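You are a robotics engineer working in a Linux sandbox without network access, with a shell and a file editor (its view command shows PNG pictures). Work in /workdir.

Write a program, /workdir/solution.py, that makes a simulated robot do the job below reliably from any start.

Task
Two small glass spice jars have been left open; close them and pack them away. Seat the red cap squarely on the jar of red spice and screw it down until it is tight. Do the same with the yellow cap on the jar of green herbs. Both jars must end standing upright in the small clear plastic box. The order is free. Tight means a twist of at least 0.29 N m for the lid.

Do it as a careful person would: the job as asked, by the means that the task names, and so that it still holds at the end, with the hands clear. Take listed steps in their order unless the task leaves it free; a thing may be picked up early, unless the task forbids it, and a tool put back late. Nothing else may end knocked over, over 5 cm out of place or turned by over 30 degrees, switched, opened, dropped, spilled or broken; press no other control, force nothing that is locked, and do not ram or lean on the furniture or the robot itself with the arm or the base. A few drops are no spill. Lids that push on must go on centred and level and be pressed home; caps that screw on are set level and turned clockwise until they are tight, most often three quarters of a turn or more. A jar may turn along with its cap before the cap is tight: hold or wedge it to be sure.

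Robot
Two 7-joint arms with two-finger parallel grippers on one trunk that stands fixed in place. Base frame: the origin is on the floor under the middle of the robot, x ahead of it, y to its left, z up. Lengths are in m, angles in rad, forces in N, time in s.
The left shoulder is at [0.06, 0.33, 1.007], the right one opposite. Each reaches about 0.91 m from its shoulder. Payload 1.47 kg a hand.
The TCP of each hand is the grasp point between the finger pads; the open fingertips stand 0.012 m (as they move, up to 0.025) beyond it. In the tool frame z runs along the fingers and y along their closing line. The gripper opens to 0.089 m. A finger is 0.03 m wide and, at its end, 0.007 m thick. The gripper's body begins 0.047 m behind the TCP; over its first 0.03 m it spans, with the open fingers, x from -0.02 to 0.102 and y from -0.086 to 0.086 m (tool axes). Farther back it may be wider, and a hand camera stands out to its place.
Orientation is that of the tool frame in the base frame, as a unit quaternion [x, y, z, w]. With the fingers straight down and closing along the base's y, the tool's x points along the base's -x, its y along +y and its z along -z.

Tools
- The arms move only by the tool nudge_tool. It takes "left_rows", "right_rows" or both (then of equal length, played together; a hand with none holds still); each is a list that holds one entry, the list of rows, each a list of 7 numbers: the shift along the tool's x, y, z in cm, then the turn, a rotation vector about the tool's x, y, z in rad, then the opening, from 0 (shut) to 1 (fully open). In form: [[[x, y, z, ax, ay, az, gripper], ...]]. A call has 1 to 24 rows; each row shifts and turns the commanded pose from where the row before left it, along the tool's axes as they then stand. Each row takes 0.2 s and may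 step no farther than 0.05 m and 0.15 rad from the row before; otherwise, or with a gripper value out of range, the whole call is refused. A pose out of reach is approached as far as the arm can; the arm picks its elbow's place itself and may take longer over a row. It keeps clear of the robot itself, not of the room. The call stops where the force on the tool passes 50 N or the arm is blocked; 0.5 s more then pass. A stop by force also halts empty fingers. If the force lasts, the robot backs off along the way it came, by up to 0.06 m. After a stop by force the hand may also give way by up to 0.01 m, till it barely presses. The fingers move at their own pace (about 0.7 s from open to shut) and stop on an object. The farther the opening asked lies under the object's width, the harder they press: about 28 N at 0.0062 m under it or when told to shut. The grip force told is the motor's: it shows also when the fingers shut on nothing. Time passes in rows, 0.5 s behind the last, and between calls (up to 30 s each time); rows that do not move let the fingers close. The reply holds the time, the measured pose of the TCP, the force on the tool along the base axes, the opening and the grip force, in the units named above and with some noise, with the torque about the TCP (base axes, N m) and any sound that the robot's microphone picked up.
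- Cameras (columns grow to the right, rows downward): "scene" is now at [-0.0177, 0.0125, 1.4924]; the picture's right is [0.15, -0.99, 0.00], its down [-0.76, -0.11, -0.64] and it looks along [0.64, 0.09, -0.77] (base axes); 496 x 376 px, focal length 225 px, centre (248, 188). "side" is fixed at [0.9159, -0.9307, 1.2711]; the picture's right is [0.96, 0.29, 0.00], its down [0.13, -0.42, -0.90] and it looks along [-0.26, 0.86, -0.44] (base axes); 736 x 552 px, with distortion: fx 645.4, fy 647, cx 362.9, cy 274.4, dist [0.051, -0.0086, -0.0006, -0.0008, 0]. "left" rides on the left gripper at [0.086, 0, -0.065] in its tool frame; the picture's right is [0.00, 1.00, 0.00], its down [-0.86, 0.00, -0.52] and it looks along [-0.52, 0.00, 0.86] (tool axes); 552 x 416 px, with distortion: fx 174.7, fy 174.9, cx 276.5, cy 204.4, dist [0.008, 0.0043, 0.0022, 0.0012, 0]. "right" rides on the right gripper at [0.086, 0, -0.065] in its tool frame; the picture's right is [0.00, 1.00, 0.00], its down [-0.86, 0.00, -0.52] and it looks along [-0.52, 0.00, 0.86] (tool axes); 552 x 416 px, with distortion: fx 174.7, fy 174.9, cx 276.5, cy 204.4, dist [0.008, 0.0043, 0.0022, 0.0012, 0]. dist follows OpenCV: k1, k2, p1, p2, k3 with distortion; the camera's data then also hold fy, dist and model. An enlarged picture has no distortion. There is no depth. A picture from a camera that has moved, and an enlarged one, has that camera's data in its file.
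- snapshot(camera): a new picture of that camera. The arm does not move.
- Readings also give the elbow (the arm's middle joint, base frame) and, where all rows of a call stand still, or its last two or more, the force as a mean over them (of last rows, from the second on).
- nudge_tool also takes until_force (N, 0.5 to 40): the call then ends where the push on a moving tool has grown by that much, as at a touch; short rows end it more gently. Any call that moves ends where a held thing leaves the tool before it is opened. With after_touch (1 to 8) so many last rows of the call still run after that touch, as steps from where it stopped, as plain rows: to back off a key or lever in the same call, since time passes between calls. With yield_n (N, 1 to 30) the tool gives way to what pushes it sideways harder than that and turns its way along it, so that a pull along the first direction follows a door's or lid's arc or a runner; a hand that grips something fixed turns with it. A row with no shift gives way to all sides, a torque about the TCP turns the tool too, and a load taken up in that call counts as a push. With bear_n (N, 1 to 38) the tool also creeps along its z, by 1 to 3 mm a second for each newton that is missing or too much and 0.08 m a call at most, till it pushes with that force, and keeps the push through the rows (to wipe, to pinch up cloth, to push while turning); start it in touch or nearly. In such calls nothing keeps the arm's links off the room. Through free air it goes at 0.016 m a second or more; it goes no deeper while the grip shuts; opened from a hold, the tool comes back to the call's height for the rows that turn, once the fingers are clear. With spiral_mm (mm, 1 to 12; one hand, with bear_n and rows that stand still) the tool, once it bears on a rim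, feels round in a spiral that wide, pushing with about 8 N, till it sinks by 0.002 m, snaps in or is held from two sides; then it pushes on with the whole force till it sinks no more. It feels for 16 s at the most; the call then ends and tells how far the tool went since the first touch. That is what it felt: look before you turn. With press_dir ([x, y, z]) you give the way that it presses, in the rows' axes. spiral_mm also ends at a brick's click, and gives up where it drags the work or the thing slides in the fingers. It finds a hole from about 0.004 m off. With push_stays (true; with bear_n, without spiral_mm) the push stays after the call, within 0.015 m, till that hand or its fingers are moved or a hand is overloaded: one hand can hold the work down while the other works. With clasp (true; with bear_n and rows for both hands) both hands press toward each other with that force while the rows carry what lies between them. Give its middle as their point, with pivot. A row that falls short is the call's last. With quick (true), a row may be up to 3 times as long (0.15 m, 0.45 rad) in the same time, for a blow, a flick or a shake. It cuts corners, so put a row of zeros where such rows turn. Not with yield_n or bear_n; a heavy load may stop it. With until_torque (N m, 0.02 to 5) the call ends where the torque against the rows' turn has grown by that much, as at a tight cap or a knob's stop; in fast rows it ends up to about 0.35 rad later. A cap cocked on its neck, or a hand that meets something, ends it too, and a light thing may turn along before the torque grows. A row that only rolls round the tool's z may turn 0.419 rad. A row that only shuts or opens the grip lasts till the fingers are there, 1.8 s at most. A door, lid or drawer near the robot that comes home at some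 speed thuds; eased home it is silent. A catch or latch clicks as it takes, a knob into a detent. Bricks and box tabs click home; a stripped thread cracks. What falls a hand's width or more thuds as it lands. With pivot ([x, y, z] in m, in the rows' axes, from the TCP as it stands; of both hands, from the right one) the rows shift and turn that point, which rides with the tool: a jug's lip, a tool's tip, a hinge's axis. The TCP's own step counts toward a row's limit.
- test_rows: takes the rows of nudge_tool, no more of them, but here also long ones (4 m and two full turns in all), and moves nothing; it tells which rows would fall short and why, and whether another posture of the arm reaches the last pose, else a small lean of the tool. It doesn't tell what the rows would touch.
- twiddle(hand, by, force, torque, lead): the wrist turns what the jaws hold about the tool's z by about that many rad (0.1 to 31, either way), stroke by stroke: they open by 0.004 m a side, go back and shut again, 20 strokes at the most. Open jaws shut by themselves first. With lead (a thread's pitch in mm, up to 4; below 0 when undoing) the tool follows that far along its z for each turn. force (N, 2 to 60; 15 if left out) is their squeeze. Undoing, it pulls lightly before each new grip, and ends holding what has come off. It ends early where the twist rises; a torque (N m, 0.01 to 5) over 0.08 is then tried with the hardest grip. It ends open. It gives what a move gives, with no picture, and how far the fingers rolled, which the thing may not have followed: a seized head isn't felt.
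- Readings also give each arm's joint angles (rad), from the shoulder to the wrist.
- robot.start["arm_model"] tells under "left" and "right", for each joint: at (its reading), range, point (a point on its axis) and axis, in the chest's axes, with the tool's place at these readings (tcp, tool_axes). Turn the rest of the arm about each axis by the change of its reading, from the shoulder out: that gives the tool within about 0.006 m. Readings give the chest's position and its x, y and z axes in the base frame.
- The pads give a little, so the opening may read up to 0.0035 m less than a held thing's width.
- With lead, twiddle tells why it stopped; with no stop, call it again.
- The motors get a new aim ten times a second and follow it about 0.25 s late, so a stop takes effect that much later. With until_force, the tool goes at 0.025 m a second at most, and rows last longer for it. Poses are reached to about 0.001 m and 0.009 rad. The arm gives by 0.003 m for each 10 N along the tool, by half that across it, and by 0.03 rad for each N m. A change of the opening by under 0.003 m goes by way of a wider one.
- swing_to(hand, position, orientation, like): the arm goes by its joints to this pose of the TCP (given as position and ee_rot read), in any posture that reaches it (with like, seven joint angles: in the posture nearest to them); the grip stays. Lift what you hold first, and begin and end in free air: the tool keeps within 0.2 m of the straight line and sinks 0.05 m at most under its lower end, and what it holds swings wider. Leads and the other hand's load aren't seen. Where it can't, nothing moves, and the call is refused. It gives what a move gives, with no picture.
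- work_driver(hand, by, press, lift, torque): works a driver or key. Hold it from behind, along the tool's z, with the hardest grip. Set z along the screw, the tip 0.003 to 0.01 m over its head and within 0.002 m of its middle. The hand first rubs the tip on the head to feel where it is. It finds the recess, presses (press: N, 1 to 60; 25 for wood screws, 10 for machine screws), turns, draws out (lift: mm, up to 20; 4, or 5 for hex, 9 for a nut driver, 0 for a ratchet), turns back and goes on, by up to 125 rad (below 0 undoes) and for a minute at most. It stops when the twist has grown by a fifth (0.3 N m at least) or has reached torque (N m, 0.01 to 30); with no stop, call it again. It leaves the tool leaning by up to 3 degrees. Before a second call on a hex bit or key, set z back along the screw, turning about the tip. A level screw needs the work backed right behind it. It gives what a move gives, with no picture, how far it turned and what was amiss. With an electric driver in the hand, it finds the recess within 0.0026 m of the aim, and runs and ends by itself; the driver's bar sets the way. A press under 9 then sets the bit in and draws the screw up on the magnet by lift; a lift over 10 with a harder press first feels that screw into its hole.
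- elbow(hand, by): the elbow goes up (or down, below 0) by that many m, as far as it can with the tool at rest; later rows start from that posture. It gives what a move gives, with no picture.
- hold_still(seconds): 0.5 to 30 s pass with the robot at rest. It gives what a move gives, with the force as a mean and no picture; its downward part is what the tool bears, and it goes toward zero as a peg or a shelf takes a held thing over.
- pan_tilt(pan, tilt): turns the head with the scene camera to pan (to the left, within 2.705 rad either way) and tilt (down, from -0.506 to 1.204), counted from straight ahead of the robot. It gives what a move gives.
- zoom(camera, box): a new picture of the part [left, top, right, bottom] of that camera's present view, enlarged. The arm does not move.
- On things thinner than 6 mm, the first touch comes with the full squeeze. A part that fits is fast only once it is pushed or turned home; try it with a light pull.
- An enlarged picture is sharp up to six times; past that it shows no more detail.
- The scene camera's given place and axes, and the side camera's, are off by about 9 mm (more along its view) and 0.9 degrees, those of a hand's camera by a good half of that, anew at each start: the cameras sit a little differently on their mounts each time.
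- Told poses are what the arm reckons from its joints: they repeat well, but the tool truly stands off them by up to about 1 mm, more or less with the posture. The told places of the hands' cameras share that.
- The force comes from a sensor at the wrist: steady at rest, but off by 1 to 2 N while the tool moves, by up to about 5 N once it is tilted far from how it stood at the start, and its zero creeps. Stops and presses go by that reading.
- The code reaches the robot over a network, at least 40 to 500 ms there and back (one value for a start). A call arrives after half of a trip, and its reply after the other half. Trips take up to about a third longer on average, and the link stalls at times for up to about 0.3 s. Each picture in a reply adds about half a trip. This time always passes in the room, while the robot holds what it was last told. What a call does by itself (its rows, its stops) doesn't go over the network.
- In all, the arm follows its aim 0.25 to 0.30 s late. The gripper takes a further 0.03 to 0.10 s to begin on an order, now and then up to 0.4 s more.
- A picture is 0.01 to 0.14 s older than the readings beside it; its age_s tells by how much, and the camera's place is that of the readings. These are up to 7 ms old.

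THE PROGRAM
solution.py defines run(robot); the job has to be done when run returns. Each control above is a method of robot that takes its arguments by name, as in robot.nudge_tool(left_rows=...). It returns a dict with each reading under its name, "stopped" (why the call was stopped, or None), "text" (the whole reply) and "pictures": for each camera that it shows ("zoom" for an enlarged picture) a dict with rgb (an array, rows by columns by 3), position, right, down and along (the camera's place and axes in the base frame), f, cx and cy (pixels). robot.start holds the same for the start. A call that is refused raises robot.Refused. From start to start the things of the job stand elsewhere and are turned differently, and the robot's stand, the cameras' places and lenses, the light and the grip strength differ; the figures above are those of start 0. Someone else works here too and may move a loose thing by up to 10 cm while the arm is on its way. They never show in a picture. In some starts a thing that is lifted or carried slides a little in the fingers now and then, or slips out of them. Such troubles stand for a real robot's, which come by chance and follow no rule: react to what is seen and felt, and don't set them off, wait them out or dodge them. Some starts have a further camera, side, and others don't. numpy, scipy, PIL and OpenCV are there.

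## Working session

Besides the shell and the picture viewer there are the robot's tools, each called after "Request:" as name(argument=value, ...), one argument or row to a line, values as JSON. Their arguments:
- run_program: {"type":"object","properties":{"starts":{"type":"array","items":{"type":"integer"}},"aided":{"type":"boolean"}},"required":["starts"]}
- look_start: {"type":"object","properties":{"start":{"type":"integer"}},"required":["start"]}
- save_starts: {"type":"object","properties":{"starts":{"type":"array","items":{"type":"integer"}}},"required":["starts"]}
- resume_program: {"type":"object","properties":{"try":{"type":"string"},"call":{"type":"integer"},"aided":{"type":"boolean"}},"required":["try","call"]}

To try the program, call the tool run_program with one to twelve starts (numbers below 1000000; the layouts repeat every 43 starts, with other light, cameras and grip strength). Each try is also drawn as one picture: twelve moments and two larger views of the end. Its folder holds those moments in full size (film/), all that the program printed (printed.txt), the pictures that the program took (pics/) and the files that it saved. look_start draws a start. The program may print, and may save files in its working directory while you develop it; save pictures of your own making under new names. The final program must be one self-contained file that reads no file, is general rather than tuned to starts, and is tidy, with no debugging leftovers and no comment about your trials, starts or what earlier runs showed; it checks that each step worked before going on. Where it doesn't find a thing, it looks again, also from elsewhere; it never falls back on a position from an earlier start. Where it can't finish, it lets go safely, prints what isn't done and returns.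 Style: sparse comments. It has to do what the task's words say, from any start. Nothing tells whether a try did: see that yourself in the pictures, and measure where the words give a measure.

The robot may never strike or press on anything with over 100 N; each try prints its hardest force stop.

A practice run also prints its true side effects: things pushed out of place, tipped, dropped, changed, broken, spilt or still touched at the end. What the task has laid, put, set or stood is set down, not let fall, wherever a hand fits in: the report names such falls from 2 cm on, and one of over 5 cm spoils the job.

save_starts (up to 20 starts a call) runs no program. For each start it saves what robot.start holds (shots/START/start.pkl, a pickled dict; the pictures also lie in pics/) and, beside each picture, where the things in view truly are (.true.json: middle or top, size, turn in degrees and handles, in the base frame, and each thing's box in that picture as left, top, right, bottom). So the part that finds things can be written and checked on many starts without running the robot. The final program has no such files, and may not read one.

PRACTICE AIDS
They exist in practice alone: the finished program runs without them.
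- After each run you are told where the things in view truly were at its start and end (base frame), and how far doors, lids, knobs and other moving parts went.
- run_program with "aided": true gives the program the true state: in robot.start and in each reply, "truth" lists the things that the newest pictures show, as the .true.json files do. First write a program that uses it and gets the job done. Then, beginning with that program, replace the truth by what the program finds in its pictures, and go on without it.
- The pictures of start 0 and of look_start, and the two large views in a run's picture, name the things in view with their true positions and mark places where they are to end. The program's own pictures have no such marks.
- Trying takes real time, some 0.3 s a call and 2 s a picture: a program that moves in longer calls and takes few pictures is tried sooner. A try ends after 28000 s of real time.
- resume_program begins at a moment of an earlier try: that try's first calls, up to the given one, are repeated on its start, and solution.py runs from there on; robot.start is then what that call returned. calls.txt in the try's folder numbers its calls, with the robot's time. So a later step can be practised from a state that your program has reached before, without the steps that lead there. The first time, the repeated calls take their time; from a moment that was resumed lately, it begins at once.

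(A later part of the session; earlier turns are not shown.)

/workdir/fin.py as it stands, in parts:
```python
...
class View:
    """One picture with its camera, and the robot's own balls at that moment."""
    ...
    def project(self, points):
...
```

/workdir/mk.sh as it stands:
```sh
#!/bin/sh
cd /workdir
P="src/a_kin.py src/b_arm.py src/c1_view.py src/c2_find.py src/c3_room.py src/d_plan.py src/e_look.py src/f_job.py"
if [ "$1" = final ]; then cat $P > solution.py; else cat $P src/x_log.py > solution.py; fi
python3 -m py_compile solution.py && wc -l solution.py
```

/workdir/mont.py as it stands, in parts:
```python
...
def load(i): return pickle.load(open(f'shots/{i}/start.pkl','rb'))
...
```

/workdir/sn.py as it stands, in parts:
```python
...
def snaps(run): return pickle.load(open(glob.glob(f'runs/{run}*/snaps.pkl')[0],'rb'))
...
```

Request:
run_program(
  starts=[33,1,6,12,20,25,3,10],
  aided=true,
)

```text
start 33: the program ran to its end; ended at 799 s after 353 calls; force stops 0; side effects: spice jar tipped; something was spilt; picture: runs/037_start33/film.png
truly, at the start (base frame, m): paprika jar middle [0.733, -0.092, 0.81], turned 68.0 degrees; oregano jar middle [0.513, 0.059, 0.81], turned 26.0 degrees; food box top [0.943, -0.278, 0.764], turned -15.0 degrees; lid middle [0.431, 0.12, 0.769], turned -45.0 degrees; lid middle [0.644, -0.106, 0.769], turned -45.0 degrees
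truly, at the end (base frame, m): paprika jar middle [0.725, -0.217, 0.782], turned 141.0 degrees; oregano jar middle [0.961, -0.283, 0.814], turned -54.0 degrees; food box top [0.943, -0.278, 0.764], turned -15.0 degrees; serving plate middle [0.619, 0.371, 0.772], turned -45.0 degrees
truly, parts that move: less heat key slides from 0 (shut) to 2 (open) mm: -0 at the start, -0 to -0 on the way, -0 at the end; left table drawer slides from 0 (shut) to 320 (open) mm: 0 at the start, 0 to 0 on the way, 0 at the end; dial turns from 0 (shut) to 355 (open) degrees: 0 at the start, 0 to 0 on the way, 0 at the end; more heat key slides from 0 (shut) to 2 (open) mm: -0 at the start, -0 to -0 on the way, -0 at the end; hob power key slides from 0 (shut) to 2 (open) mm: -0 at the start, -0 to -0 on the way, -0 at the end
Looking again: the jar of spice did not come to rest where it should.
Looking again: there is no way to move the jar of spice.
Looking again: there is no way to move the jar of spice.
Looking again: there is no way to move the jar of spice.
Looking again: there is no way to move the jar of spice.
The yellow cap is tight at 0.40 N m.
Looking again: injected slide.
Looking again: the jar of herbs has slid in the right hand.
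Not done: the red cap is not tight on the jar of spice.
Not done: the jar of spice does not stand in the box.

start 1: the program ran to its end; ended at 610 s after 284 calls; force stops 0; side effects: spice jar tipped; picture: runs/037_start1/film.png
truly, at the start (base frame, m): paprika jar middle [0.299, -0.413, 0.81], turned -68.0 degrees; oregano jar middle [0.369, -0.345, 0.81], turned 123.0 degrees; food box top [0.34, -0.702, 0.764], turned 99.0 degrees; lid middle [0.34, -0.17, 0.769], turned -90.0 degrees; lid middle [0.33, -0.48, 0.769], turned -90.0 degrees; serving plate middle [0.65, -0.125, 0.772], turned -90.0 degrees; food box middle [0.34, -0.702, 0.79], turned 99.0 degrees; less heat key middle [0.565, -0.75, 0.822], slid to -0.0 (shut 0.0, open 0.002); glass pan lid middle [0.645, -0.44, 0.796], turned -60.0 degrees; left table drawer middle [0.449, -0.35, 0.661], slid to 0.0 (shut 0.0, open 0.32)
truly, at the end (base frame, m): paprika jar middle [0.469, -0.363, 0.782], turned -60.0 degrees; oregano jar middle [0.343, -0.727, 0.814], turned 110.0 degrees; food box top [0.34, -0.702, 0.764], turned 99.0 degrees; lid middle [0.33, -0.48, 0.769], turned -90.0 degrees; lid middle [0.343, -0.727, 0.859], turned -64.0 degrees; food box middle [0.34, -0.702, 0.79], turned 99.0 degrees
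truly, parts that move: less heat key slides from 0 (shut) to 2 (open) mm: -0 at the start, -0 to -0 on the way, -0 at the end; left table drawer slides from 0 (shut) to 320 (open) mm: 0 at the start, 0 to 0 on the way, 0 at the end; more heat key slides from 0 (shut) to 2 (open) mm: -0 at the start, -0 to -0 on the way, -0 at the end; hob power key slides from 0 (shut) to 2 (open) mm: -0 at the start, -0 to -0 on the way, -0 at the end; dial turns from 0 (shut) to 355 (open) degrees: 0 at the start, 0 to 0 on the way, 0 at the end
The yellow cap is tight at 0.41 N m.
Looking again: the jar of spice did not come to rest where it should.
Looking again: there is no way to move the jar of spice.
Looking again: there is no way to move the jar of spice.
Looking again: there is no way to move the jar of spice.
Looking again: there is no way to move the jar of spice.
Not done: the red cap is not tight on the jar of spice.
Not done: the jar of spice does not stand in the box.

start 6: the program ran to its end; ended at 1150 s after 499 calls; force stops 0; side effects: spice jar tipped; picture: runs/037_start6/film.png
truly, at the start (base frame, m): paprika jar middle [0.533, -0.003, 0.81], turned -151.0 degrees; oregano jar middle [0.46, 0.12, 0.81], turned -150.0 degrees; food box top [0.728, -0.149, 0.764], turned 143.0 degrees; lid middle [0.396, 0.156, 0.769], turned -45.0 degrees; serving plate middle [0.583, 0.407, 0.772], turned -45.0 degrees; lid middle [0.608, -0.07, 0.769], turned -45.0 degrees; left table drawer middle [0.6, 0.106, 0.661], slid to 0.0 (shut 0.0, open 0.32); food box middle [0.728, -0.149, 0.79], turned 143.0 degrees; glass pan lid middle [0.802, 0.181, 0.796], turned -15.0 degrees
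truly, at the end (base frame, m): paprika jar middle [0.519, 0.182, 0.782], turned 174.0 degrees; oregano jar middle [0.742, -0.18, 0.814], turned 31.0 degrees; food box top [0.718, -0.168, 0.764], turned 159.0 degrees; lid middle [0.742, -0.18, 0.859], turned -146.0 degrees; food box middle [0.718, -0.168, 0.79], turned 159.0 degrees; lid middle [0.608, -0.07, 0.769], turned -45.0 degrees; left table drawer middle [0.6, 0.106, 0.661], slid to 0.0 (shut 0.0, open 0.32); serving plate middle [0.583, 0.407, 0.772], turned -45.0 degrees; glass pan lid middle [0.803, 0.182, 0.796], turned -15.0 degrees
truly, parts that move: left table drawer slides from 0 (shut) to 320 (open) mm: 0 at the start, 0 to 0 on the way, 0 at the end; less heat key slides from 0 (shut) to 2 (open) mm: -0 at the start, -0 to -0 on the way, -0 at the end; more heat key slides from 0 (shut) to 2 (open) mm: -0 at the start, -0 to -0 on the way, -0 at the end; dial turns from 0 (shut) to 355 (open) degrees: 0 at the start, 0 to 0 on the way, 0 at the end; hob power key slides from 0 (shut) to 2 (open) mm: -0 at the start, -0 to -0 on the way, -0 at the end
Looking again: the jar of spice is not where it was.
The yellow cap is tight at 0.38 N m.
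Looking again: injected slide.
Looking again: the jar of spice is nowhere to be seen.
Looking again: the jar of spice is nowhere to be seen.
Looking again: the jar of spice is nowhere to be seen.
Looking again: the jar of spice is nowhere to be seen.
Stopping: dev time limit.
Stopping: dev time limit.
Not done: the red cap is not tight on the jar of spice.
Not done: the jar of spice does not stand in the box.

start 12: the program ran to its end; ended at 582 s after 279 calls; force stops 0; side effects: spice jar broken; spilled 37 ml or g; spice jar was dropped, not set down; something was spilt; picture: runs/037_start12/film.png
truly, at the start (base frame, m): paprika jar middle [0.486, 0.025, 0.81], turned -20.0 degrees; oregano jar middle [0.368, 0.147, 0.81], turned 5.0 degrees; food box top [0.824, -0.13, 0.764], turned 139.0 degrees; lid middle [0.431, 0.191, 0.769], turned -45.0 degrees; serving plate middle [0.619, 0.442, 0.772], turned -45.0 degrees; lid middle [0.643, -0.035, 0.769], turned -45.0 degrees
truly, at the end (base frame, m): paprika jar middle [23.836, -12.722, -59.95], turned -15.0 degrees; oregano jar middle [0.847, -0.149, 0.814], turned 5.0 degrees; food box top [0.824, -0.13, 0.764], turned 139.0 degrees; serving plate middle [0.619, 0.442, 0.772], turned -45.0 degrees
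truly, parts that move: left table drawer slides from 0 (shut) to 320 (open) mm: 0 at the start, 0 to 0 on the way, 0 at the end; less heat key slides from 0 (shut) to 2 (open) mm: -0 at the start, -0 to -0 on the way, -0 at the end; dial turns from 0 (shut) to 355 (open) degrees: 0 at the start, 0 to 0 on the way, 0 at the end; more heat key slides from 0 (shut) to 2 (open) mm: -0 at the start, -0 to -0 on the way, -0 at the end; hob power key slides from 0 (shut) to 2 (open) mm: -0 at the start, -0 to -0 on the way, -0 at the end
Looking again: the jar of spice is not where it was.
Looking again: there is no way to move the jar of spice.
Looking again: there is no way to move the jar of spice.
Looking again: there is no way to move the jar of spice.
Looking again: there is no way to move the jar of spice.
The yellow cap is tight at 0.39 N m.
Not done: the red cap is not tight on the jar of spice.
Not done: the jar of spice does not stand in the box.

start 20: the program ran to its end; ended at 1160 s after 429 calls; force stops 0; side effects: spice jar tipped; picture: runs/037_start20/film.png
truly, at the start (base frame, m): paprika jar middle [0.286, -0.371, 0.81], turned 77.0 degrees; oregano jar middle [0.28, -0.3, 0.81], turned -27.0 degrees; food box top [0.369, -0.779, 0.764], turned 93.0 degrees; lid middle [0.33, -0.48, 0.769], turned -90.0 degrees; lid middle [0.34, -0.17, 0.769], turned -90.0 degrees; serving plate middle [0.65, -0.125, 0.772], turned -90.0 degrees; food box middle [0.369, -0.779, 0.79], turned 93.0 degrees; less heat key middle [0.565, -0.75, 0.822], slid to -0.0 (shut 0.0, open 0.002); glass pan lid middle [0.645, -0.44, 0.796], turned -60.0 degrees; left table drawer middle [0.449, -0.35, 0.661], slid to 0.0 (shut 0.0, open 0.32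)
truly, at the end (base frame, m): paprika jar middle [0.367, -0.178, 0.782], turned -172.0 degrees; oregano jar middle [0.387, -0.381, 0.81], turned -6.0 degrees; food box top [0.369, -0.779, 0.764], turned 93.0 degrees; lid middle [0.33, -0.48, 0.769], turned -90.0 degrees; serving plate middle [0.65, -0.125, 0.772], turned -90.0 degrees; lid middle [0.312, -0.148, 0.769], turned -82.0 degrees; glass pan lid middle [0.645, -0.44, 0.796], turned -60.0 degrees
truly, parts that move: less heat key slides from 0 (shut) to 2 (open) mm: -0 at the start, -0 to -0 on the way, -0 at the end; left table drawer slides from 0 (shut) to 320 (open) mm: 0 at the start, 0 to 0 on the way, 0 at the end; more heat key slides from 0 (shut) to 2 (open) mm: -0 at the start, -0 to -0 on the way, -0 at the end; hob power key slides from 0 (shut) to 2 (open) mm: -0 at the start, -0 to -0 on the way, -0 at the end; dial turns from 0 (shut) to 355 (open) degrees: 0 at the start, 0 to 0 on the way, 0 at the end
Looking again: the jar of spice is not where it was.
Looking again: the jar of herbs is not where it was.
Looking again: the jar of spice is nowhere to be seen.
Looking again: the jar of spice is nowhere to be seen.
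Looking again: the jar of spice is nowhere to be seen.
Looking again: the jar of spice is nowhere to be seen.
Looking again: the jar of herbs is nowhere to be seen.
Stopping: dev time limit.
Stopping: dev time limit.
Not done: the red cap is not tight on the jar of spice.
Not done: the jar of spice does not stand in the box.
Not done: the yellow cap is not tight on the jar of herbs.
Not done: the jar of herbs does not stand in the box.

start 25: the program ran to its end; ended at 1151 s after 480 calls; force stops 0; side effects: spice jar tipped; picture: runs/037_start25/film.png
truly, at the start (base frame, m): paprika jar middle [0.355, -0.055, 0.81], turned 102.0 degrees; oregano jar middle [0.339, 0.169, 0.81], turned -113.0 degrees; food box top [0.296, -0.359, 0.764], turned 70.0 degrees; less heat key middle [0.515, -0.3, 0.822], slid to -0.0 (shut 0.0, open 0.002); more heat key middle [0.514, -0.41, 0.822], slid to -0.0 (shut 0.0, open 0.002); baby potato middle [0.639, -0.343, 0.839], turned -130.0 degrees; baby potato middle [0.644, -0.377, 0.837], turned -100.0 degrees; baby potato middle [0.626, -0.425, 0.841], turned -80.0 degrees; baby potato middle [0.672, -0.356, 0.842], turned -20.0 degrees; baby potato middle [0.675, -0.321, 0.838], turned 20.0 degrees; hob power key middle [0.513, -0.493, 0.822], slid to -0.0 (shut 0.0, open 0.002); baby potato middle [0.657, -0.408, 0.839], turned -90.0 degrees; two-handled pan middle [0.698, -0.397, 0.862], turned -107.0 degrees; baby potato middle [0.651, -0.449, 0.838], turned -130.0 degrees; baby potato middle [0.707, -0.318, 0.838], turned 10.0 degrees; baby potato middle [0.712, -0.351, 0.84], turned -55.0 degrees
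truly, at the end (base frame, m): paprika jar middle [0.428, -0.262, 0.81], turned 153.0 degrees; oregano jar middle [0.383, -0.298, 0.782], turned -177.0 degrees; food box top [0.293, -0.361, 0.764], turned 70.0 degrees; glass pan lid middle [0.595, 0.01, 0.796], turned -60.0 degrees; less heat key middle [0.515, -0.3, 0.822], slid to -0.0 (shut 0.0, open 0.002); lid middle [0.28, -0.03, 0.769], turned -90.0 degrees; left table drawer middle [0.399, 0.1, 0.661], slid to 0.0 (shut 0.0, open 0.32); dial middle [0.772, 0.185, 0.808], turned to 0.0 degrees (shut 0.0, open 355.0); baby potato middle [0.672, -0.356, 0.842], turned -20.0 degrees; lid middle [0.385, -0.343, 0.782], turned 3.0 degrees; kitchen timer middle [0.772, 0.185, 0.777], turned -78.0 degrees; trivet middle [0.855, -0.015, 0.769], turned -86.0 degrees; more heat key middle [0.514, -0.41, 0.822], slid to -0.0 (shut 0.0, open 0.002); baby potato middle [0.657, -0.408, 0.839], turned -90.0 degrees; two-handled pan middle [0.698, -0.397, 0.862], turned -107.0 degrees; serving plate middle [0.6, 0.325, 0.772], turned -90.0 degrees
truly, parts that move: less heat key slides from 0 (shut) to 2 (open) mm: -0 at the start, -0 to -0 on the way, -0 at the end; more heat key slides from 0 (shut) to 2 (open) mm: -0 at the start, -0 to -0 on the way, -0 at the end; hob power key slides from 0 (shut) to 2 (open) mm: -0 at the start, -0 to -0 on the way, -0 at the end; left table drawer slides from 0 (shut) to 320 (open) mm: 0 at the start, 0 to 0 on the way, 0 at the end; dial turns from 0 (shut) to 355 (open) degrees: 0 at the start, 0 to 0 on the way, 0 at the end
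Looking again: the jar of spice is not where it was.
The yellow cap is tight at 0.40 N m.
Looking again: injected slide.
Looking again: there is no way to move the jar of herbs.
Looking again: there is no way to move the jar of herbs.
Looking again: there is no way to move the jar of herbs.
Looking again: there is no way to move the jar of herbs.
Looking again: the jar of spice is not where it was.
Looking again: there is no way to move the jar of spice.
Looking again: there is no way to move the jar of spice.
Looking again: there is no way to move the jar of spice.
Looking again: there is no way to move the jar of spice.
Stopping: dev time limit.
Stopping: dev time limit.
Not done: the red cap is not tight on the jar of spice.
Not done: the jar of spice does not stand in the box.
Not done: the jar of herbs does not stand in the box.

start 3: the program ran to its end; ended at 1166 s after 497 calls; force stops 0; side effects: spice jar tipped; picture: runs/037_start3/film.png
truly, at the start (base frame, m): paprika jar middle [0.666, -0.029, 0.81], turned -1.0 degrees; oregano jar middle [0.625, 0.051, 0.81], turned 140.0 degrees; food box top [0.763, -0.207, 0.764], turned 59.0 degrees; lid middle [0.396, 0.156, 0.769], turned -45.0 degrees; lid middle [0.608, -0.07, 0.769], turned -45.0 degrees; serving plate middle [0.583, 0.407, 0.772], turned -45.0 degrees; food box middle [0.763, -0.207, 0.79], turned 59.0 degrees; left table drawer middle [0.6, 0.106, 0.661], slid to 0.0 (shut 0.0, open 0.32)
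truly, at the end (base frame, m): paprika jar middle [0.716, -0.004, 0.81], turned 2.0 degrees; oregano jar middle [0.783, -0.062, 0.782], turned 89.0 degrees; food box top [0.764, -0.208, 0.764], turned 58.0 degrees; serving plate middle [0.583, 0.407, 0.772], turned -45.0 degrees
truly, parts that move: left table drawer slides from 0 (shut) to 320 (open) mm: 0 at the start, 0 to 0 on the way, 0 at the end; less heat key slides from 0 (shut) to 2 (open) mm: -0 at the start, -0 to -0 on the way, -0 at the end; more heat key slides from 0 (shut) to 2 (open) mm: -0 at the start, -0 to -0 on the way, -0 at the end; dial turns from 0 (shut) to 355 (open) degrees: 0 at the start, 0 to 0 on the way, 0 at the end; hob power key slides from 0 (shut) to 2 (open) mm: -0 at the start, -0 to -0 on the way, -0 at the end
Looking again: the jar of spice is not where it was.
Looking again: there is no way to move the jar of spice.
Looking again: there is no way to move the jar of spice.
Looking again: there is no way to move the jar of spice.
Looking again: there is no way to move the jar of spice.
The yellow cap is tight at 0.39 N m.
Looking again: the jar of herbs has slid in the right hand.
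Looking again: the left hand did not get there: stopped in row 3 (left hand): the force on the tool changed by as much as was asked; the commanded pose now lies on the row's line, as far along as the tool got.
Looking again: the left hand did not get there: stopped in row 3 (left hand): the force on the tool changed by as much as was asked; the commanded pose now lies on the row's line, as far along as the tool got.
Looking again: the left hand did not get there: stopped in row 3 (left hand): the force on the tool changed by as much as was asked; the commanded pose now lies on the row's line, as far along as the tool got.
Looking again: the left hand did not get there: stopped in row 3 (left hand): the force on the tool changed by as much as was asked; the commanded pose now lies on the row's line, as far along as the tool got.
Looking again: the left hand did not get there: stopped in row 3 (left hand): the force on the tool changed by as much as was asked; the commanded pose now lies on the row's line, as far along as the tool got.
Looking again: the left hand did not get there: stopped in row 3 (left hand): the force on the tool changed by as much as was asked; the commanded pose now lies on the row's line, as far along as the tool got.
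Stopping: dev time limit.
Not done: the red cap is not tight on the jar of spice.
Not done: the jar of spice does not stand in the box.
Not done: the jar of herbs does not stand in the box.

start 10: the program ran to its end; ended at 1008 s after 416 calls; force stops 0; side effects: spice jar tipped; picture: runs/037_start10/film.png
truly, at the start (base frame, m): paprika jar middle [0.612, 0.105, 0.81], turned 61.0 degrees; oregano jar middle [0.508, 0.1, 0.81], turned -98.0 degrees; food box top [0.809, -0.24, 0.764], turned -136.0 degrees; lid middle [0.467, 0.156, 0.769], turned -45.0 degrees; serving plate middle [0.654, 0.407, 0.772], turned -45.0 degrees; lid middle [0.679, -0.071, 0.769], turned -45.0 degrees; left table drawer middle [0.671, 0.105, 0.661], slid to 0.0 (shut 0.0, open 0.32)
truly, at the end (base frame, m): paprika jar middle [0.495, 0.139, 0.781], turned -80.0 degrees; oregano jar middle [0.831, -0.216, 0.814], turned -128.0 degrees; food box top [0.809, -0.24, 0.764], turned -137.0 degrees
truly, parts that move: left table drawer slides from 0 (shut) to 320 (open) mm: 0 at the start, 0 to 0 on the way, 0 at the end; less heat key slides from 0 (shut) to 2 (open) mm: -0 at the start, -0 to -0 on the way, -0 at the end; dial turns from 0 (shut) to 355 (open) degrees: 0 at the start, 0 to 0 on the way, 0 at the end; more heat key slides from 0 (shut) to 2 (open) mm: -0 at the start, -0 to -0 on the way, -0 at the end
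Looking again: the jar of spice is not where it was.
Looking again: the left hand did not get there: stopped in row 5 (left hand): the force on the tool changed by as much as was asked; the commanded pose now lies on the row's line, as far along as the tool got.
The yellow cap is tight at 0.39 N m.
Looking again: the jar of spice is nowhere to be seen.
Looking again: the box is nowhere to be seen.
Looking again: the box is nowhere to be seen.
Looking again: there is no way to move the jar of spice.
Not done: the red cap is not tight on the jar of spice.
Not done: the jar of spice does not stand in the box.
```

```bash
cd /workdir && ./mk.sh final > /dev/null; for s in 33 1 6 12 20 25 3 10; do echo "== $s"; grep -E "INJECT|lean |take jar|lower|PRINT" runs/037_start$s/log.txt | grep -v -E "no way|nowhere|Not done|tight at|pitch 10 " | cut -c1-125 | head -19; done
```

```text
== 33
[ 115 #48 s11] take jar of spice right pitch 66 z 75 move 8cm lift 2 ease 1.00 w 0.0425 F 21.1 force [-0.1 -0.1 -0.5] 
[ 120 #53 s11] INJECT jar of spice angle -30 slide 0.0
[ 129 #60 s12] lean jar of spice est -0 true (17, 5) w 0.0421 floor 0.759 
[ 140 #66 s12] lower False z 63.6 
[ 140 #66 s12] PRINT Looking again: the jar of spice did not come to rest where it should.
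[ 425 #192 s42] lower True z 126.5 
[ 559 #248 s45] take jar of herbs right pitch 26 z 100 move 56cm lift 2 ease 0.71 w 0.0386 F 21.1 force [-0.1 -0.8 -0.9] 
[ 568 #251 s45] INJECT jar of herbs angle -35 slide 0.0
[ 576 #258 s46] lean jar of herbs* est -0 true (18, 30) w 0.0386 floor 0.759 
[ 584 #263 s46] PRINT Looking again: injected slide.
[ 589 #265 s46] lower True z 101.4 
[ 589 #266 s47] lean jar of herbs* est -0 true (10, 25) w 0.0382 floor 0.759 
[ 671 #295 s53] take jar of herbs right pitch 26 z 100 move 12cm lift 2 ease 0.64 w 0.0394 F 21.0 force [-0.5 -0.5 -1.5] 
[ 674 #298 s53] lower True z 117.5 
[ 674 #298 s53] PRINT Looking again: the jar of herbs has slid in the right hand.
[ 677 #300 s53] lower True z 109.4 
[ 677 #301 s54] lean jar of herbs* est -0 true (3, 17) w 0.0386 floor 0.759 
[ 755 #329 s60] take jar of herbs right pitch 26 z 101 move 11cm lift 9 ease 0.77 w 0.0394 F 21.1 force [-0.2 -1.1 -1.5] 
[ 773 #338 s62] lower True z 104.6 
== 1
[  98 #43 s10] take jar of spice right pitch 90 z 76 move 19cm lift 5 ease 0.67 w 0.0428 F 27.6 force [-0.1  0.2  0.3] 
[ 111 #50 s10] lower True z 75.6 
[ 111 #51 s11] lean jar of spice est 0 true (0, -10) w 0.0428 floor 0.760 
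[ 169 #81 s19] lower True z 114.7 
[ 297 #139 s22] take jar of herbs right pitch 90 z 103 move 39cm lift 5 ease 0.97 w 0.0387 F 27.8 force [-0.2  0.3  0.1] 
[ 316 #148 s24] lower True z 107.0 
[ 316 #149 s25] lean jar of herbs* est 0 true (1, -3) w 0.0387 floor 0.764 
[ 344 #161 s28] take jar of spice right pitch 90 z 76 move 15cm lift 2 ease 1.00 w 0.0425 F 28.1 force [-0.1  0.1 -0.3] 
[ 350 #166 s28] INJECT jar of spice angle 37 slide 0.0
[ 359 #173 s29] lean jar of spice est 23 true (19, -5) w 0.042 floor 0.760 
[ 370 #179 s29] lower False z 63.8 
[ 370 #179 s29] PRINT Looking again: the jar of spice did not come to rest where it should.
== 6
[ 113 #47 s11] take jar of spice left pitch 90 z 76 move 10cm lift 2 ease 1.00 w 0.0429 F 20.3 force [-0.2 -0.4 -0.2] 
[ 118 #52 s11] INJECT jar of spice angle 39 slide 0.0
[ 127 #59 s12] lean jar of spice est 52 true (24, 0) w 0.0429 floor 0.759 
[ 138 #65 s12] lower True z 72.4 
[ 138 #66 s13] lean jar of spice est 52 true (45, -4) w 0.0429 floor 0.759 
[ 146 #70 s13] lower True z 71.1 
[ 146 #71 s14] lean jar of spice est 0 true (4, -1) w 0.0429 floor 0.759 
[ 152 #75 s15] PRINT Looking again: the jar of spice is not where it was.
[ 289 #135 s33] lower True z 115.1 
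[ 387 #186 s36] take jar of herbs right pitch 66 z 77 move 40cm lift 2 ease 0.73 w 0.0421 F 19.9 force [-0.2 -0.6 -0.1] 
[ 393 #188 s36] INJECT jar of herbs angle -38 slide 0.0
[ 402 #195 s37] lean jar of herbs* est -0 true (10, 4) w 0.0416 floor 0.759 
[ 410 #200 s37] PRINT Looking again: injected slide.
[ 414 #202 s37] lower True z 74.9 
[ 414 #203 s38] lean jar of herbs* est -49 true (42, 6) w 0.0416 floor 0.759 
[ 422 #207 s38] lower True z 74.8 
[ 422 #208 s39] lean jar of herbs* est -46 true (40, 5) w 0.0416 floor 0.759 
[ 429 #212 s39] lower True z 73.6 
[ 587 #274 s55] take jar of herbs right pitch 64 z 35 move 26cm lift 5 ease 1.00 w 0.0424 F 19.8 force [ 0.1 -0.1 -0.3] 
== 12
[ 105 #45 s11] take jar of spice left pitch 90 z 77 move 6cm lift 2 ease 1.00 w 0.0419 F 19.7 force [-0.3 -0.3  0.6] 
[ 110 #50 s11] INJECT jar of spice angle 30 slide 0.0
[ 118 #57 s12] lean jar of spice est 49 true (9, -14) w 0.0416 floor 0.759 
[ 125 #63 s12] lower True z 79.6 
[ 125 #64 s13] lean jar of spice est 46 true (19, -15) w 0.0416 floor 0.759 
[ 132 #68 s13] lower True z 79.0 
[ 132 #69 s14] lean jar of spice est 52 true (3, -14) w 0.0416 floor 0.759 
[ 142 #73 s14] lower False z 63.8 
[ 147 #77 s15] PRINT Looking again: the jar of spice is not where it was.
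[ 417 #197 s45] lower True z 114.8 
[ 538 #253 s48] take jar of herbs right pitch 49 z 100 move 56cm lift 5 ease 0.97 w 0.0389 F 20.1 force [-0.4  0.5  0.2] 
[ 559 #263 s50] lower True z 104.7 
[ 559 #264 s51] lean jar of herbs* est 0 true (0, 9) w 0.0389 floor 0.763 
== 20
[  96 #44 s10] take jar of spice right pitch 90 z 76 move 12cm lift 5 ease 0.77 w 0.0416 F 19.9 force [-0.1  0.1 -0.3] 
[ 108 #51 s10] lower True z 75.0 
[ 108 #52 s11] lean jar of spice est 52 true (0, -13) w 0.0416 floor 0.759 
[ 116 #56 s11] lower True z 74.4 
[ 116 #57 s12] lean jar of spice est 52 true (33, -10) w 0.0416 floor 0.759 
[ 124 #61 s12] lower True z 74.0 
[ 129 #65 s13] PRINT Looking again: the jar of spice is not where it was.
[ 281 #122 s26] take jar of herbs right pitch 90 z 76 move 8cm lift 2 ease 0.76 w 0.0428 F 19.6 force [ 0.  -0.2 -0.6] 
[ 287 #127 s26] INJECT jar of herbs angle 29 slide 0.006
[ 295 #134 s27] lean jar of herbs est 0 true (11, -4) w 0.0428 floor 0.759 
[ 304 #140 s27] lower True z 81.5 
[ 304 #141 s28] lean jar of herbs est 37 true (30, -8) w 0.0424 floor 0.759 
[ 311 #145 s28] lower True z 81.1 
[ 311 #146 s29] lean jar of herbs est 0 true (4, -4) w 0.0424 floor 0.759 
[ 317 #150 s30] PRINT Looking again: the jar of herbs is not where it was.
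[1160 #422 s94] PRINT Stopping: dev time limit.
[1160 #422 s94] PRINT Stopping: dev time limit.
== 25
[ 115 #50 s11] take jar of spice right pitch 90 z 76 move 8cm lift 2 ease 1.00 w 0.0428 F 21.6 force [-0.4 -0.2 -0.3] 
[ 120 #55 s11] INJECT jar of spice angle 37 slide 0.0
[ 129 #62 s12] lean jar of spice est 23 true (22, -4) w 0.0428 floor 0.760 
[ 139 #68 s12] lower True z 73.0 
[ 139 #69 s13] lean jar of spice est 46 true (40, -7) w 0.0425 floor 0.760 
[ 146 #73 s13] lower True z 73.0 
[ 146 #74 s14] lean jar of spice est 0 true (3, -4) w 0.0421 floor 0.760 
[ 151 #78 s15] PRINT Looking again: the jar of spice is not where it was.
[ 314 #151 s33] lower True z 115.2 
[ 437 #210 s36] take jar of herbs right pitch 90 z 103 move 50cm lift 2 ease 0.68 w 0.0389 F 21.8 force [ 0.  -0.6  0.1] 
[ 445 #213 s36] INJECT jar of herbs angle 38 slide 0.0
[ 453 #220 s37] lean jar of herbs* est 17 true (15, -15) w 0.0385 floor 0.760 
[ 461 #225 s37] PRINT Looking again: injected slide.
[ 960 #403 s79] PRINT Looking again: the jar of spice is not where it was.
[1151 #480 s97] PRINT Stopping: dev time limit.
[1151 #480 s97] PRINT Stopping: dev time limit.
== 3
[ 110 #46 s11] take jar of spice left pitch 66 z 75 move 7cm lift 2 ease 0.96 w 0.0428 F 27.2 force [-0.4  0.4 -0.3] 
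[ 116 #51 s11] INJECT jar of spice angle 28 slide 0.006
[ 123 #58 s12] lean jar of spice est 0 true (16, -5) w 0.0428 floor 0.759 
[ 133 #64 s12] lower True z 80.0 
[ 133 #65 s13] lean jar of spice est 29 true (34, -7) w 0.0428 floor 0.759 
[ 139 #69 s13] lower True z 79.6 
[ 139 #70 s14] lean jar of spice est 0 true (0, -4) w 0.0428 floor 0.759 
[ 145 #74 s15] PRINT Looking again: the jar of spice is not where it was.
[ 396 #191 s42] lower True z 114.5 
[ 492 #246 s45] take jar of herbs right pitch 66 z 77 move 28cm lift 2 ease 0.90 w 0.0428 F 28.0 force [0.7 0.  0. ] 
[ 496 #248 s45] INJECT jar of herbs angle 35 slide 0.012
[ 504 #255 s46] lean jar of herbs* est 0 true (21, -4) w 0.0428 floor 0.759 
[ 512 #260 s46] PRINT Looking again: the jar of herbs has slid in the right hand.
[ 621 #303 s56] PRINT Looking again: the left hand did not get there: stopped in row 3 (left hand): the force on the tool cha
[ 722 #338 s64] PRINT Looking again: the left hand did not get there: stopped in row 3 (left hand): the force on the tool cha
[ 817 #370 s72] PRINT Looking again: the left hand did not get there: stopped in row 3 (left hand): the force on the tool cha
[ 899 #401 s80] PRINT Looking again: the left hand did not get there: stopped in row 3 (left hand): the force on the tool cha
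[ 993 #435 s88] PRINT Looking again: the left hand did not get there: stopped in row 3 (left hand): the force on the tool cha
[1088 #469 s96] PRINT Looking again: the left hand did not get there: stopped in row 3 (left hand): the force on the tool cha
== 10
[ 121 #49 s11] take jar of spice left pitch 90 z 76 move 10cm lift 2 ease 1.00 w 0.0429 F 27.5 force [ 0.  -0.2 -0.1] 
[ 128 #54 s11] INJECT jar of spice angle 33 slide 0.012
[ 137 #61 s12] lean jar of spice est 43 true (17, -5) w 0.0429 floor 0.760 
[ 148 #67 s12] lower True z 85.0 
[ 148 #68 s13] lean jar of spice est 49 true (38, -11) w 0.0429 floor 0.760 
[ 158 #72 s13] lower True z 84.2 
[ 158 #73 s14] lean jar of spice est 0 true (27, 4) w 0.0429 floor 0.760 
[ 164 #77 s15] PRINT Looking again: the jar of spice is not where it was.
[ 283 #122 s28] PRINT Looking again: the left hand did not get there: stopped in row 5 (left hand): the force on the tool cha
[ 454 #189 s46] lower True z 127.2 
[ 579 #243 s49] take jar of herbs right pitch 66 z 102 move 45cm lift 5 ease 0.93 w 0.0385 F 28.5 force [ 0.2 -0.3  0.1] 
[ 600 #252 s51] lower True z 106.0 
[ 600 #253 s52] lean jar of herbs* est 0 true (0, 1) w 0.0385 floor 0.764 
```

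```bash
cd /workdir && for s in 6 25 3 20 10; do echo "== $s"; grep -E "(find|confirm|strayed) jar" runs/037_start$s/log.txt | awk -v s=$s 'NR>2' | grep -E "find|FALSE" | grep -v 'herbs\*' | cut -c1-110 | head -12; done
```

```text
== 6
[ 152 #75 s15] confirm jar of spice FALSE 0.00 [75. -0. -1.] tilt 0/0 
[ 171 #85 s18] find jar of spice FALSE 0.26 [75. -0. -1.] tilt 0/0 
[ 171 #85 s18] find jar of herbs 0.63 [ 0.4  0.3 -1. ] tilt 0/0 
[ 188 #91 s20] find jar of spice FALSE 0.19 [75. -0. -1.] tilt 0/0 
[ 200 #97 s22] find jar of spice FALSE 0.21 [75. -0. -1.] tilt 0/0 (5s)
[ 214 #103 s24] find jar of spice FALSE 0.24 [75. -0. -1.] tilt 0/0 (5s)
[ 227 #108 s26] find jar of spice FALSE 0.19 [75. -0. -1.] tilt 0/0 (6s)
[ 450 #225 s42] find jar of spice FALSE 0.27 - 
[ 468 #231 s44] find jar of spice FALSE 0.26 - 
[ 485 #240 s46] find jar of spice FALSE 0.20 - 
[ 499 #247 s48] find jar of spice FALSE 0.28 - (8s)
[ 519 #254 s50] find jar of spice FALSE 0.28 - (8s)
== 25
[ 151 #78 s15] confirm jar of spice FALSE 0.04 [-18.   65.   -0.4] tilt 0/0 
[ 169 #89 s18] find jar of spice FALSE 0.32 [-18.   65.   -0.4] tilt 0/0 
[ 191 #97 s20] find jar of spice FALSE 0.25 [-18.   65.   -0.4] tilt 0/0 (4s)
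[ 208 #105 s22] find jar of spice FALSE 0.28 [-18.   65.   -0.4] tilt 0/0 (6s)
[ 232 #115 s24] find jar of spice FALSE 0.25 [-18.   65.   -0.4] tilt 0/0 (7s)
[ 252 #123 s26] find jar of spice FALSE 0.25 [-18.   65.   -0.4] tilt 0/0 (9s)
[ 483 #239 s40] find jar of spice FALSE 0.34 - 
[ 510 #248 s42] find jar of spice FALSE 0.23 - (6s)
[ 529 #255 s44] find jar of spice FALSE 0.23 - (8s)
[ 551 #263 s46] find jar of spice FALSE 0.24 - (9s)
[ 577 #273 s48] find jar of spice FALSE 0.24 - (13s)
[ 654 #299 s54] find jar of spice 0.36 [212.1 168.2  -0.4] tilt 0/0 
== 3
[ 145 #74 s15] confirm jar of spice FALSE 0.00 [ 23.  -37.   -0.6] tilt 0/0 
[ 163 #86 s18] find jar of spice FALSE 0.17 [ 23.  -37.   -0.6] tilt 0/0 
[ 163 #86 s18] find jar of herbs 0.62 [-0.   0.  -0.6] tilt 0/0 
[ 182 #94 s20] find jar of spice 0.35 [256.9 470.3 -29.1] tilt 0/90 
[ 202 #105 s23] find jar of spice 0.41 [253.7 469.9 -29.1] tilt 0/90 
[ 231 #117 s26] find jar of herbs 0.62 [ 0.1 -0.4 -0.6] tilt 0/0 
[ 268 #133 s29] find jar of herbs 0.61 [ 0.1 -0.3 -0.6] tilt 0/0 
[ 306 #149 s32] find jar of herbs 0.62 [ 0.1 -0.4 -0.6] tilt 0/0 
[ 335 #161 s35] find jar of herbs 0.62 [-0.4 -0.2 -0.6] tilt 0/0 
== 20
[ 129 #65 s13] confirm jar of spice FALSE 0.00 [  43.  -192.    27.4] tilt 90/0 
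[ 153 #79 s16] find jar of spice FALSE 0.19 [  43.  -192.    27.4] tilt 90/0 
[ 153 #79 s16] find jar of herbs 0.53 [ 0.2  0.2 -0.6] tilt 0/0 
[ 174 #86 s18] find jar of spice FALSE 0.17 [  43.  -192.    27.4] tilt 90/0 
[ 192 #94 s20] find jar of spice FALSE 0.30 [  43.  -192.    27.4] tilt 90/0 (4s)
[ 208 #101 s22] find jar of spice FALSE 0.22 [  43.  -192.    27.4] tilt 90/0 (6s)
[ 229 #110 s24] find jar of spice FALSE 0.28 [  43.  -192.    27.4] tilt 90/0 (8s)
[ 317 #150 s30] confirm jar of herbs FALSE 0.00 [-37.   41.   -0.6] tilt 0/0 
[ 343 #166 s33] find jar of spice FALSE 0.25 - 
[ 343 #166 s33] find jar of herbs FALSE 0.14 [-37.   41.   -0.6] tilt 0/0 
[ 361 #173 s35] find jar of spice FALSE 0.21 - 
[ 361 #173 s35] find jar of herbs FALSE 0.14 [-37.   41.   -0.6] tilt 0/0 
== 10
[ 164 #77 s15] confirm jar of spice FALSE 0.02 [113.   49.   28.1] tilt 90/0 
[ 184 #87 s18] find jar of spice FALSE 0.19 [106.   62.   28.1] tilt 90/0 
[ 184 #87 s18] find jar of herbs 0.65 [-0.2  0.6  0.1] tilt 0/0 
[ 204 #94 s20] find jar of spice FALSE 0.26 [107.   60.   28.1] tilt 90/0 
[ 218 #101 s22] find jar of spice FALSE 0.25 [107.   59.   28.1] tilt 90/0 (5s)
[ 233 #107 s24] find jar of spice FALSE 0.21 [112.   50.   28.1] tilt 90/0 (4s)
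[ 250 #114 s26] find jar of spice FALSE 0.21 [105.   64.   28.1] tilt 90/0 (8s)
[ 303 #133 s31] find jar of spice FALSE 0.23 - 
[ 303 #133 s31] find jar of herbs 0.65 [-1.  -0.2  0.1] tilt 0/0 
[ 323 #139 s33] find jar of spice FALSE 0.22 - (4s)
[ 338 #145 s35] find jar of spice FALSE 0.22 - (6s)
[ 362 #154 s37] find jar of spice FALSE 0.22 - (7s)
```

```bash
cd /workdir && cat > t46.py <<'EOF'
import pickle, numpy as np, cv2, sys
from fin import View
ims=[]
for run,idx,name in ((6,(9,15,16,17,18),'papr'),(25,(9,15,16,17,18),'papr'),(3,(9,15,16,17,18),'papr'),(20,(25,30,31,32,33),'oreg')):
    S=pickle.load(open(f'runs/037_start{run}/snaps.pkl','rb')); row=[]
    for i in idx:
        s=S[i]; v=View(s['pic']); t=[t for t in s['truth'] if t['name'].startswith(name)]
        u=v.project(np.array(t[0]['centre'])) if t else np.array([276,208])
        c=cv2.getRectSubPix(s['pic']['rgb'],(90,90),(float(u[0]),float(u[1])))
        c=cv2.resize(c,(270,270),interpolation=cv2.INTER_CUBIC)[...,::-1].copy(); cv2.putText(c,f"{run} s{i} {t and t[0]['tilt']}",(3,16),0,0.55,(0,255,0),2); row.append(c)
    ims.append(np.hstack(row))
cv2.imwrite('v/a.png',np.vstack(ims))
EOF
python3 t46.py
```

```text
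(no output)
```

View /workdir/v/a.png

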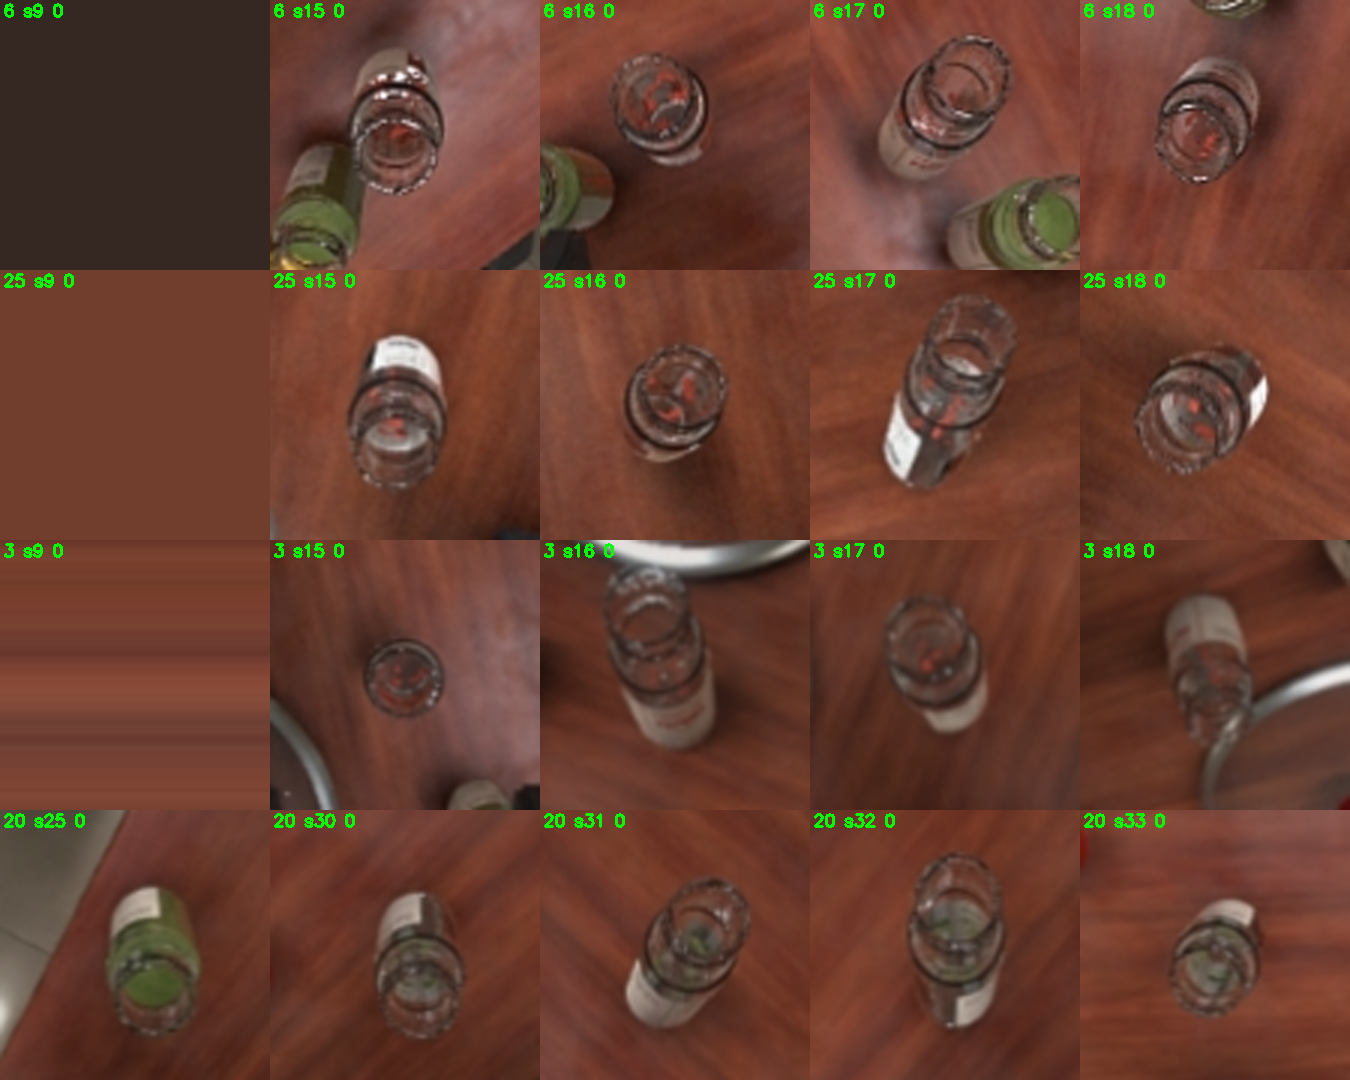

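```bash
cd /workdir && rm -rf src_straighten && mv src src_straighten && cp -r src_v3 src && ./mk.sh final && cmp solution.py final_c_run031.py && echo same
```

```text
1712 solution.py
same
```

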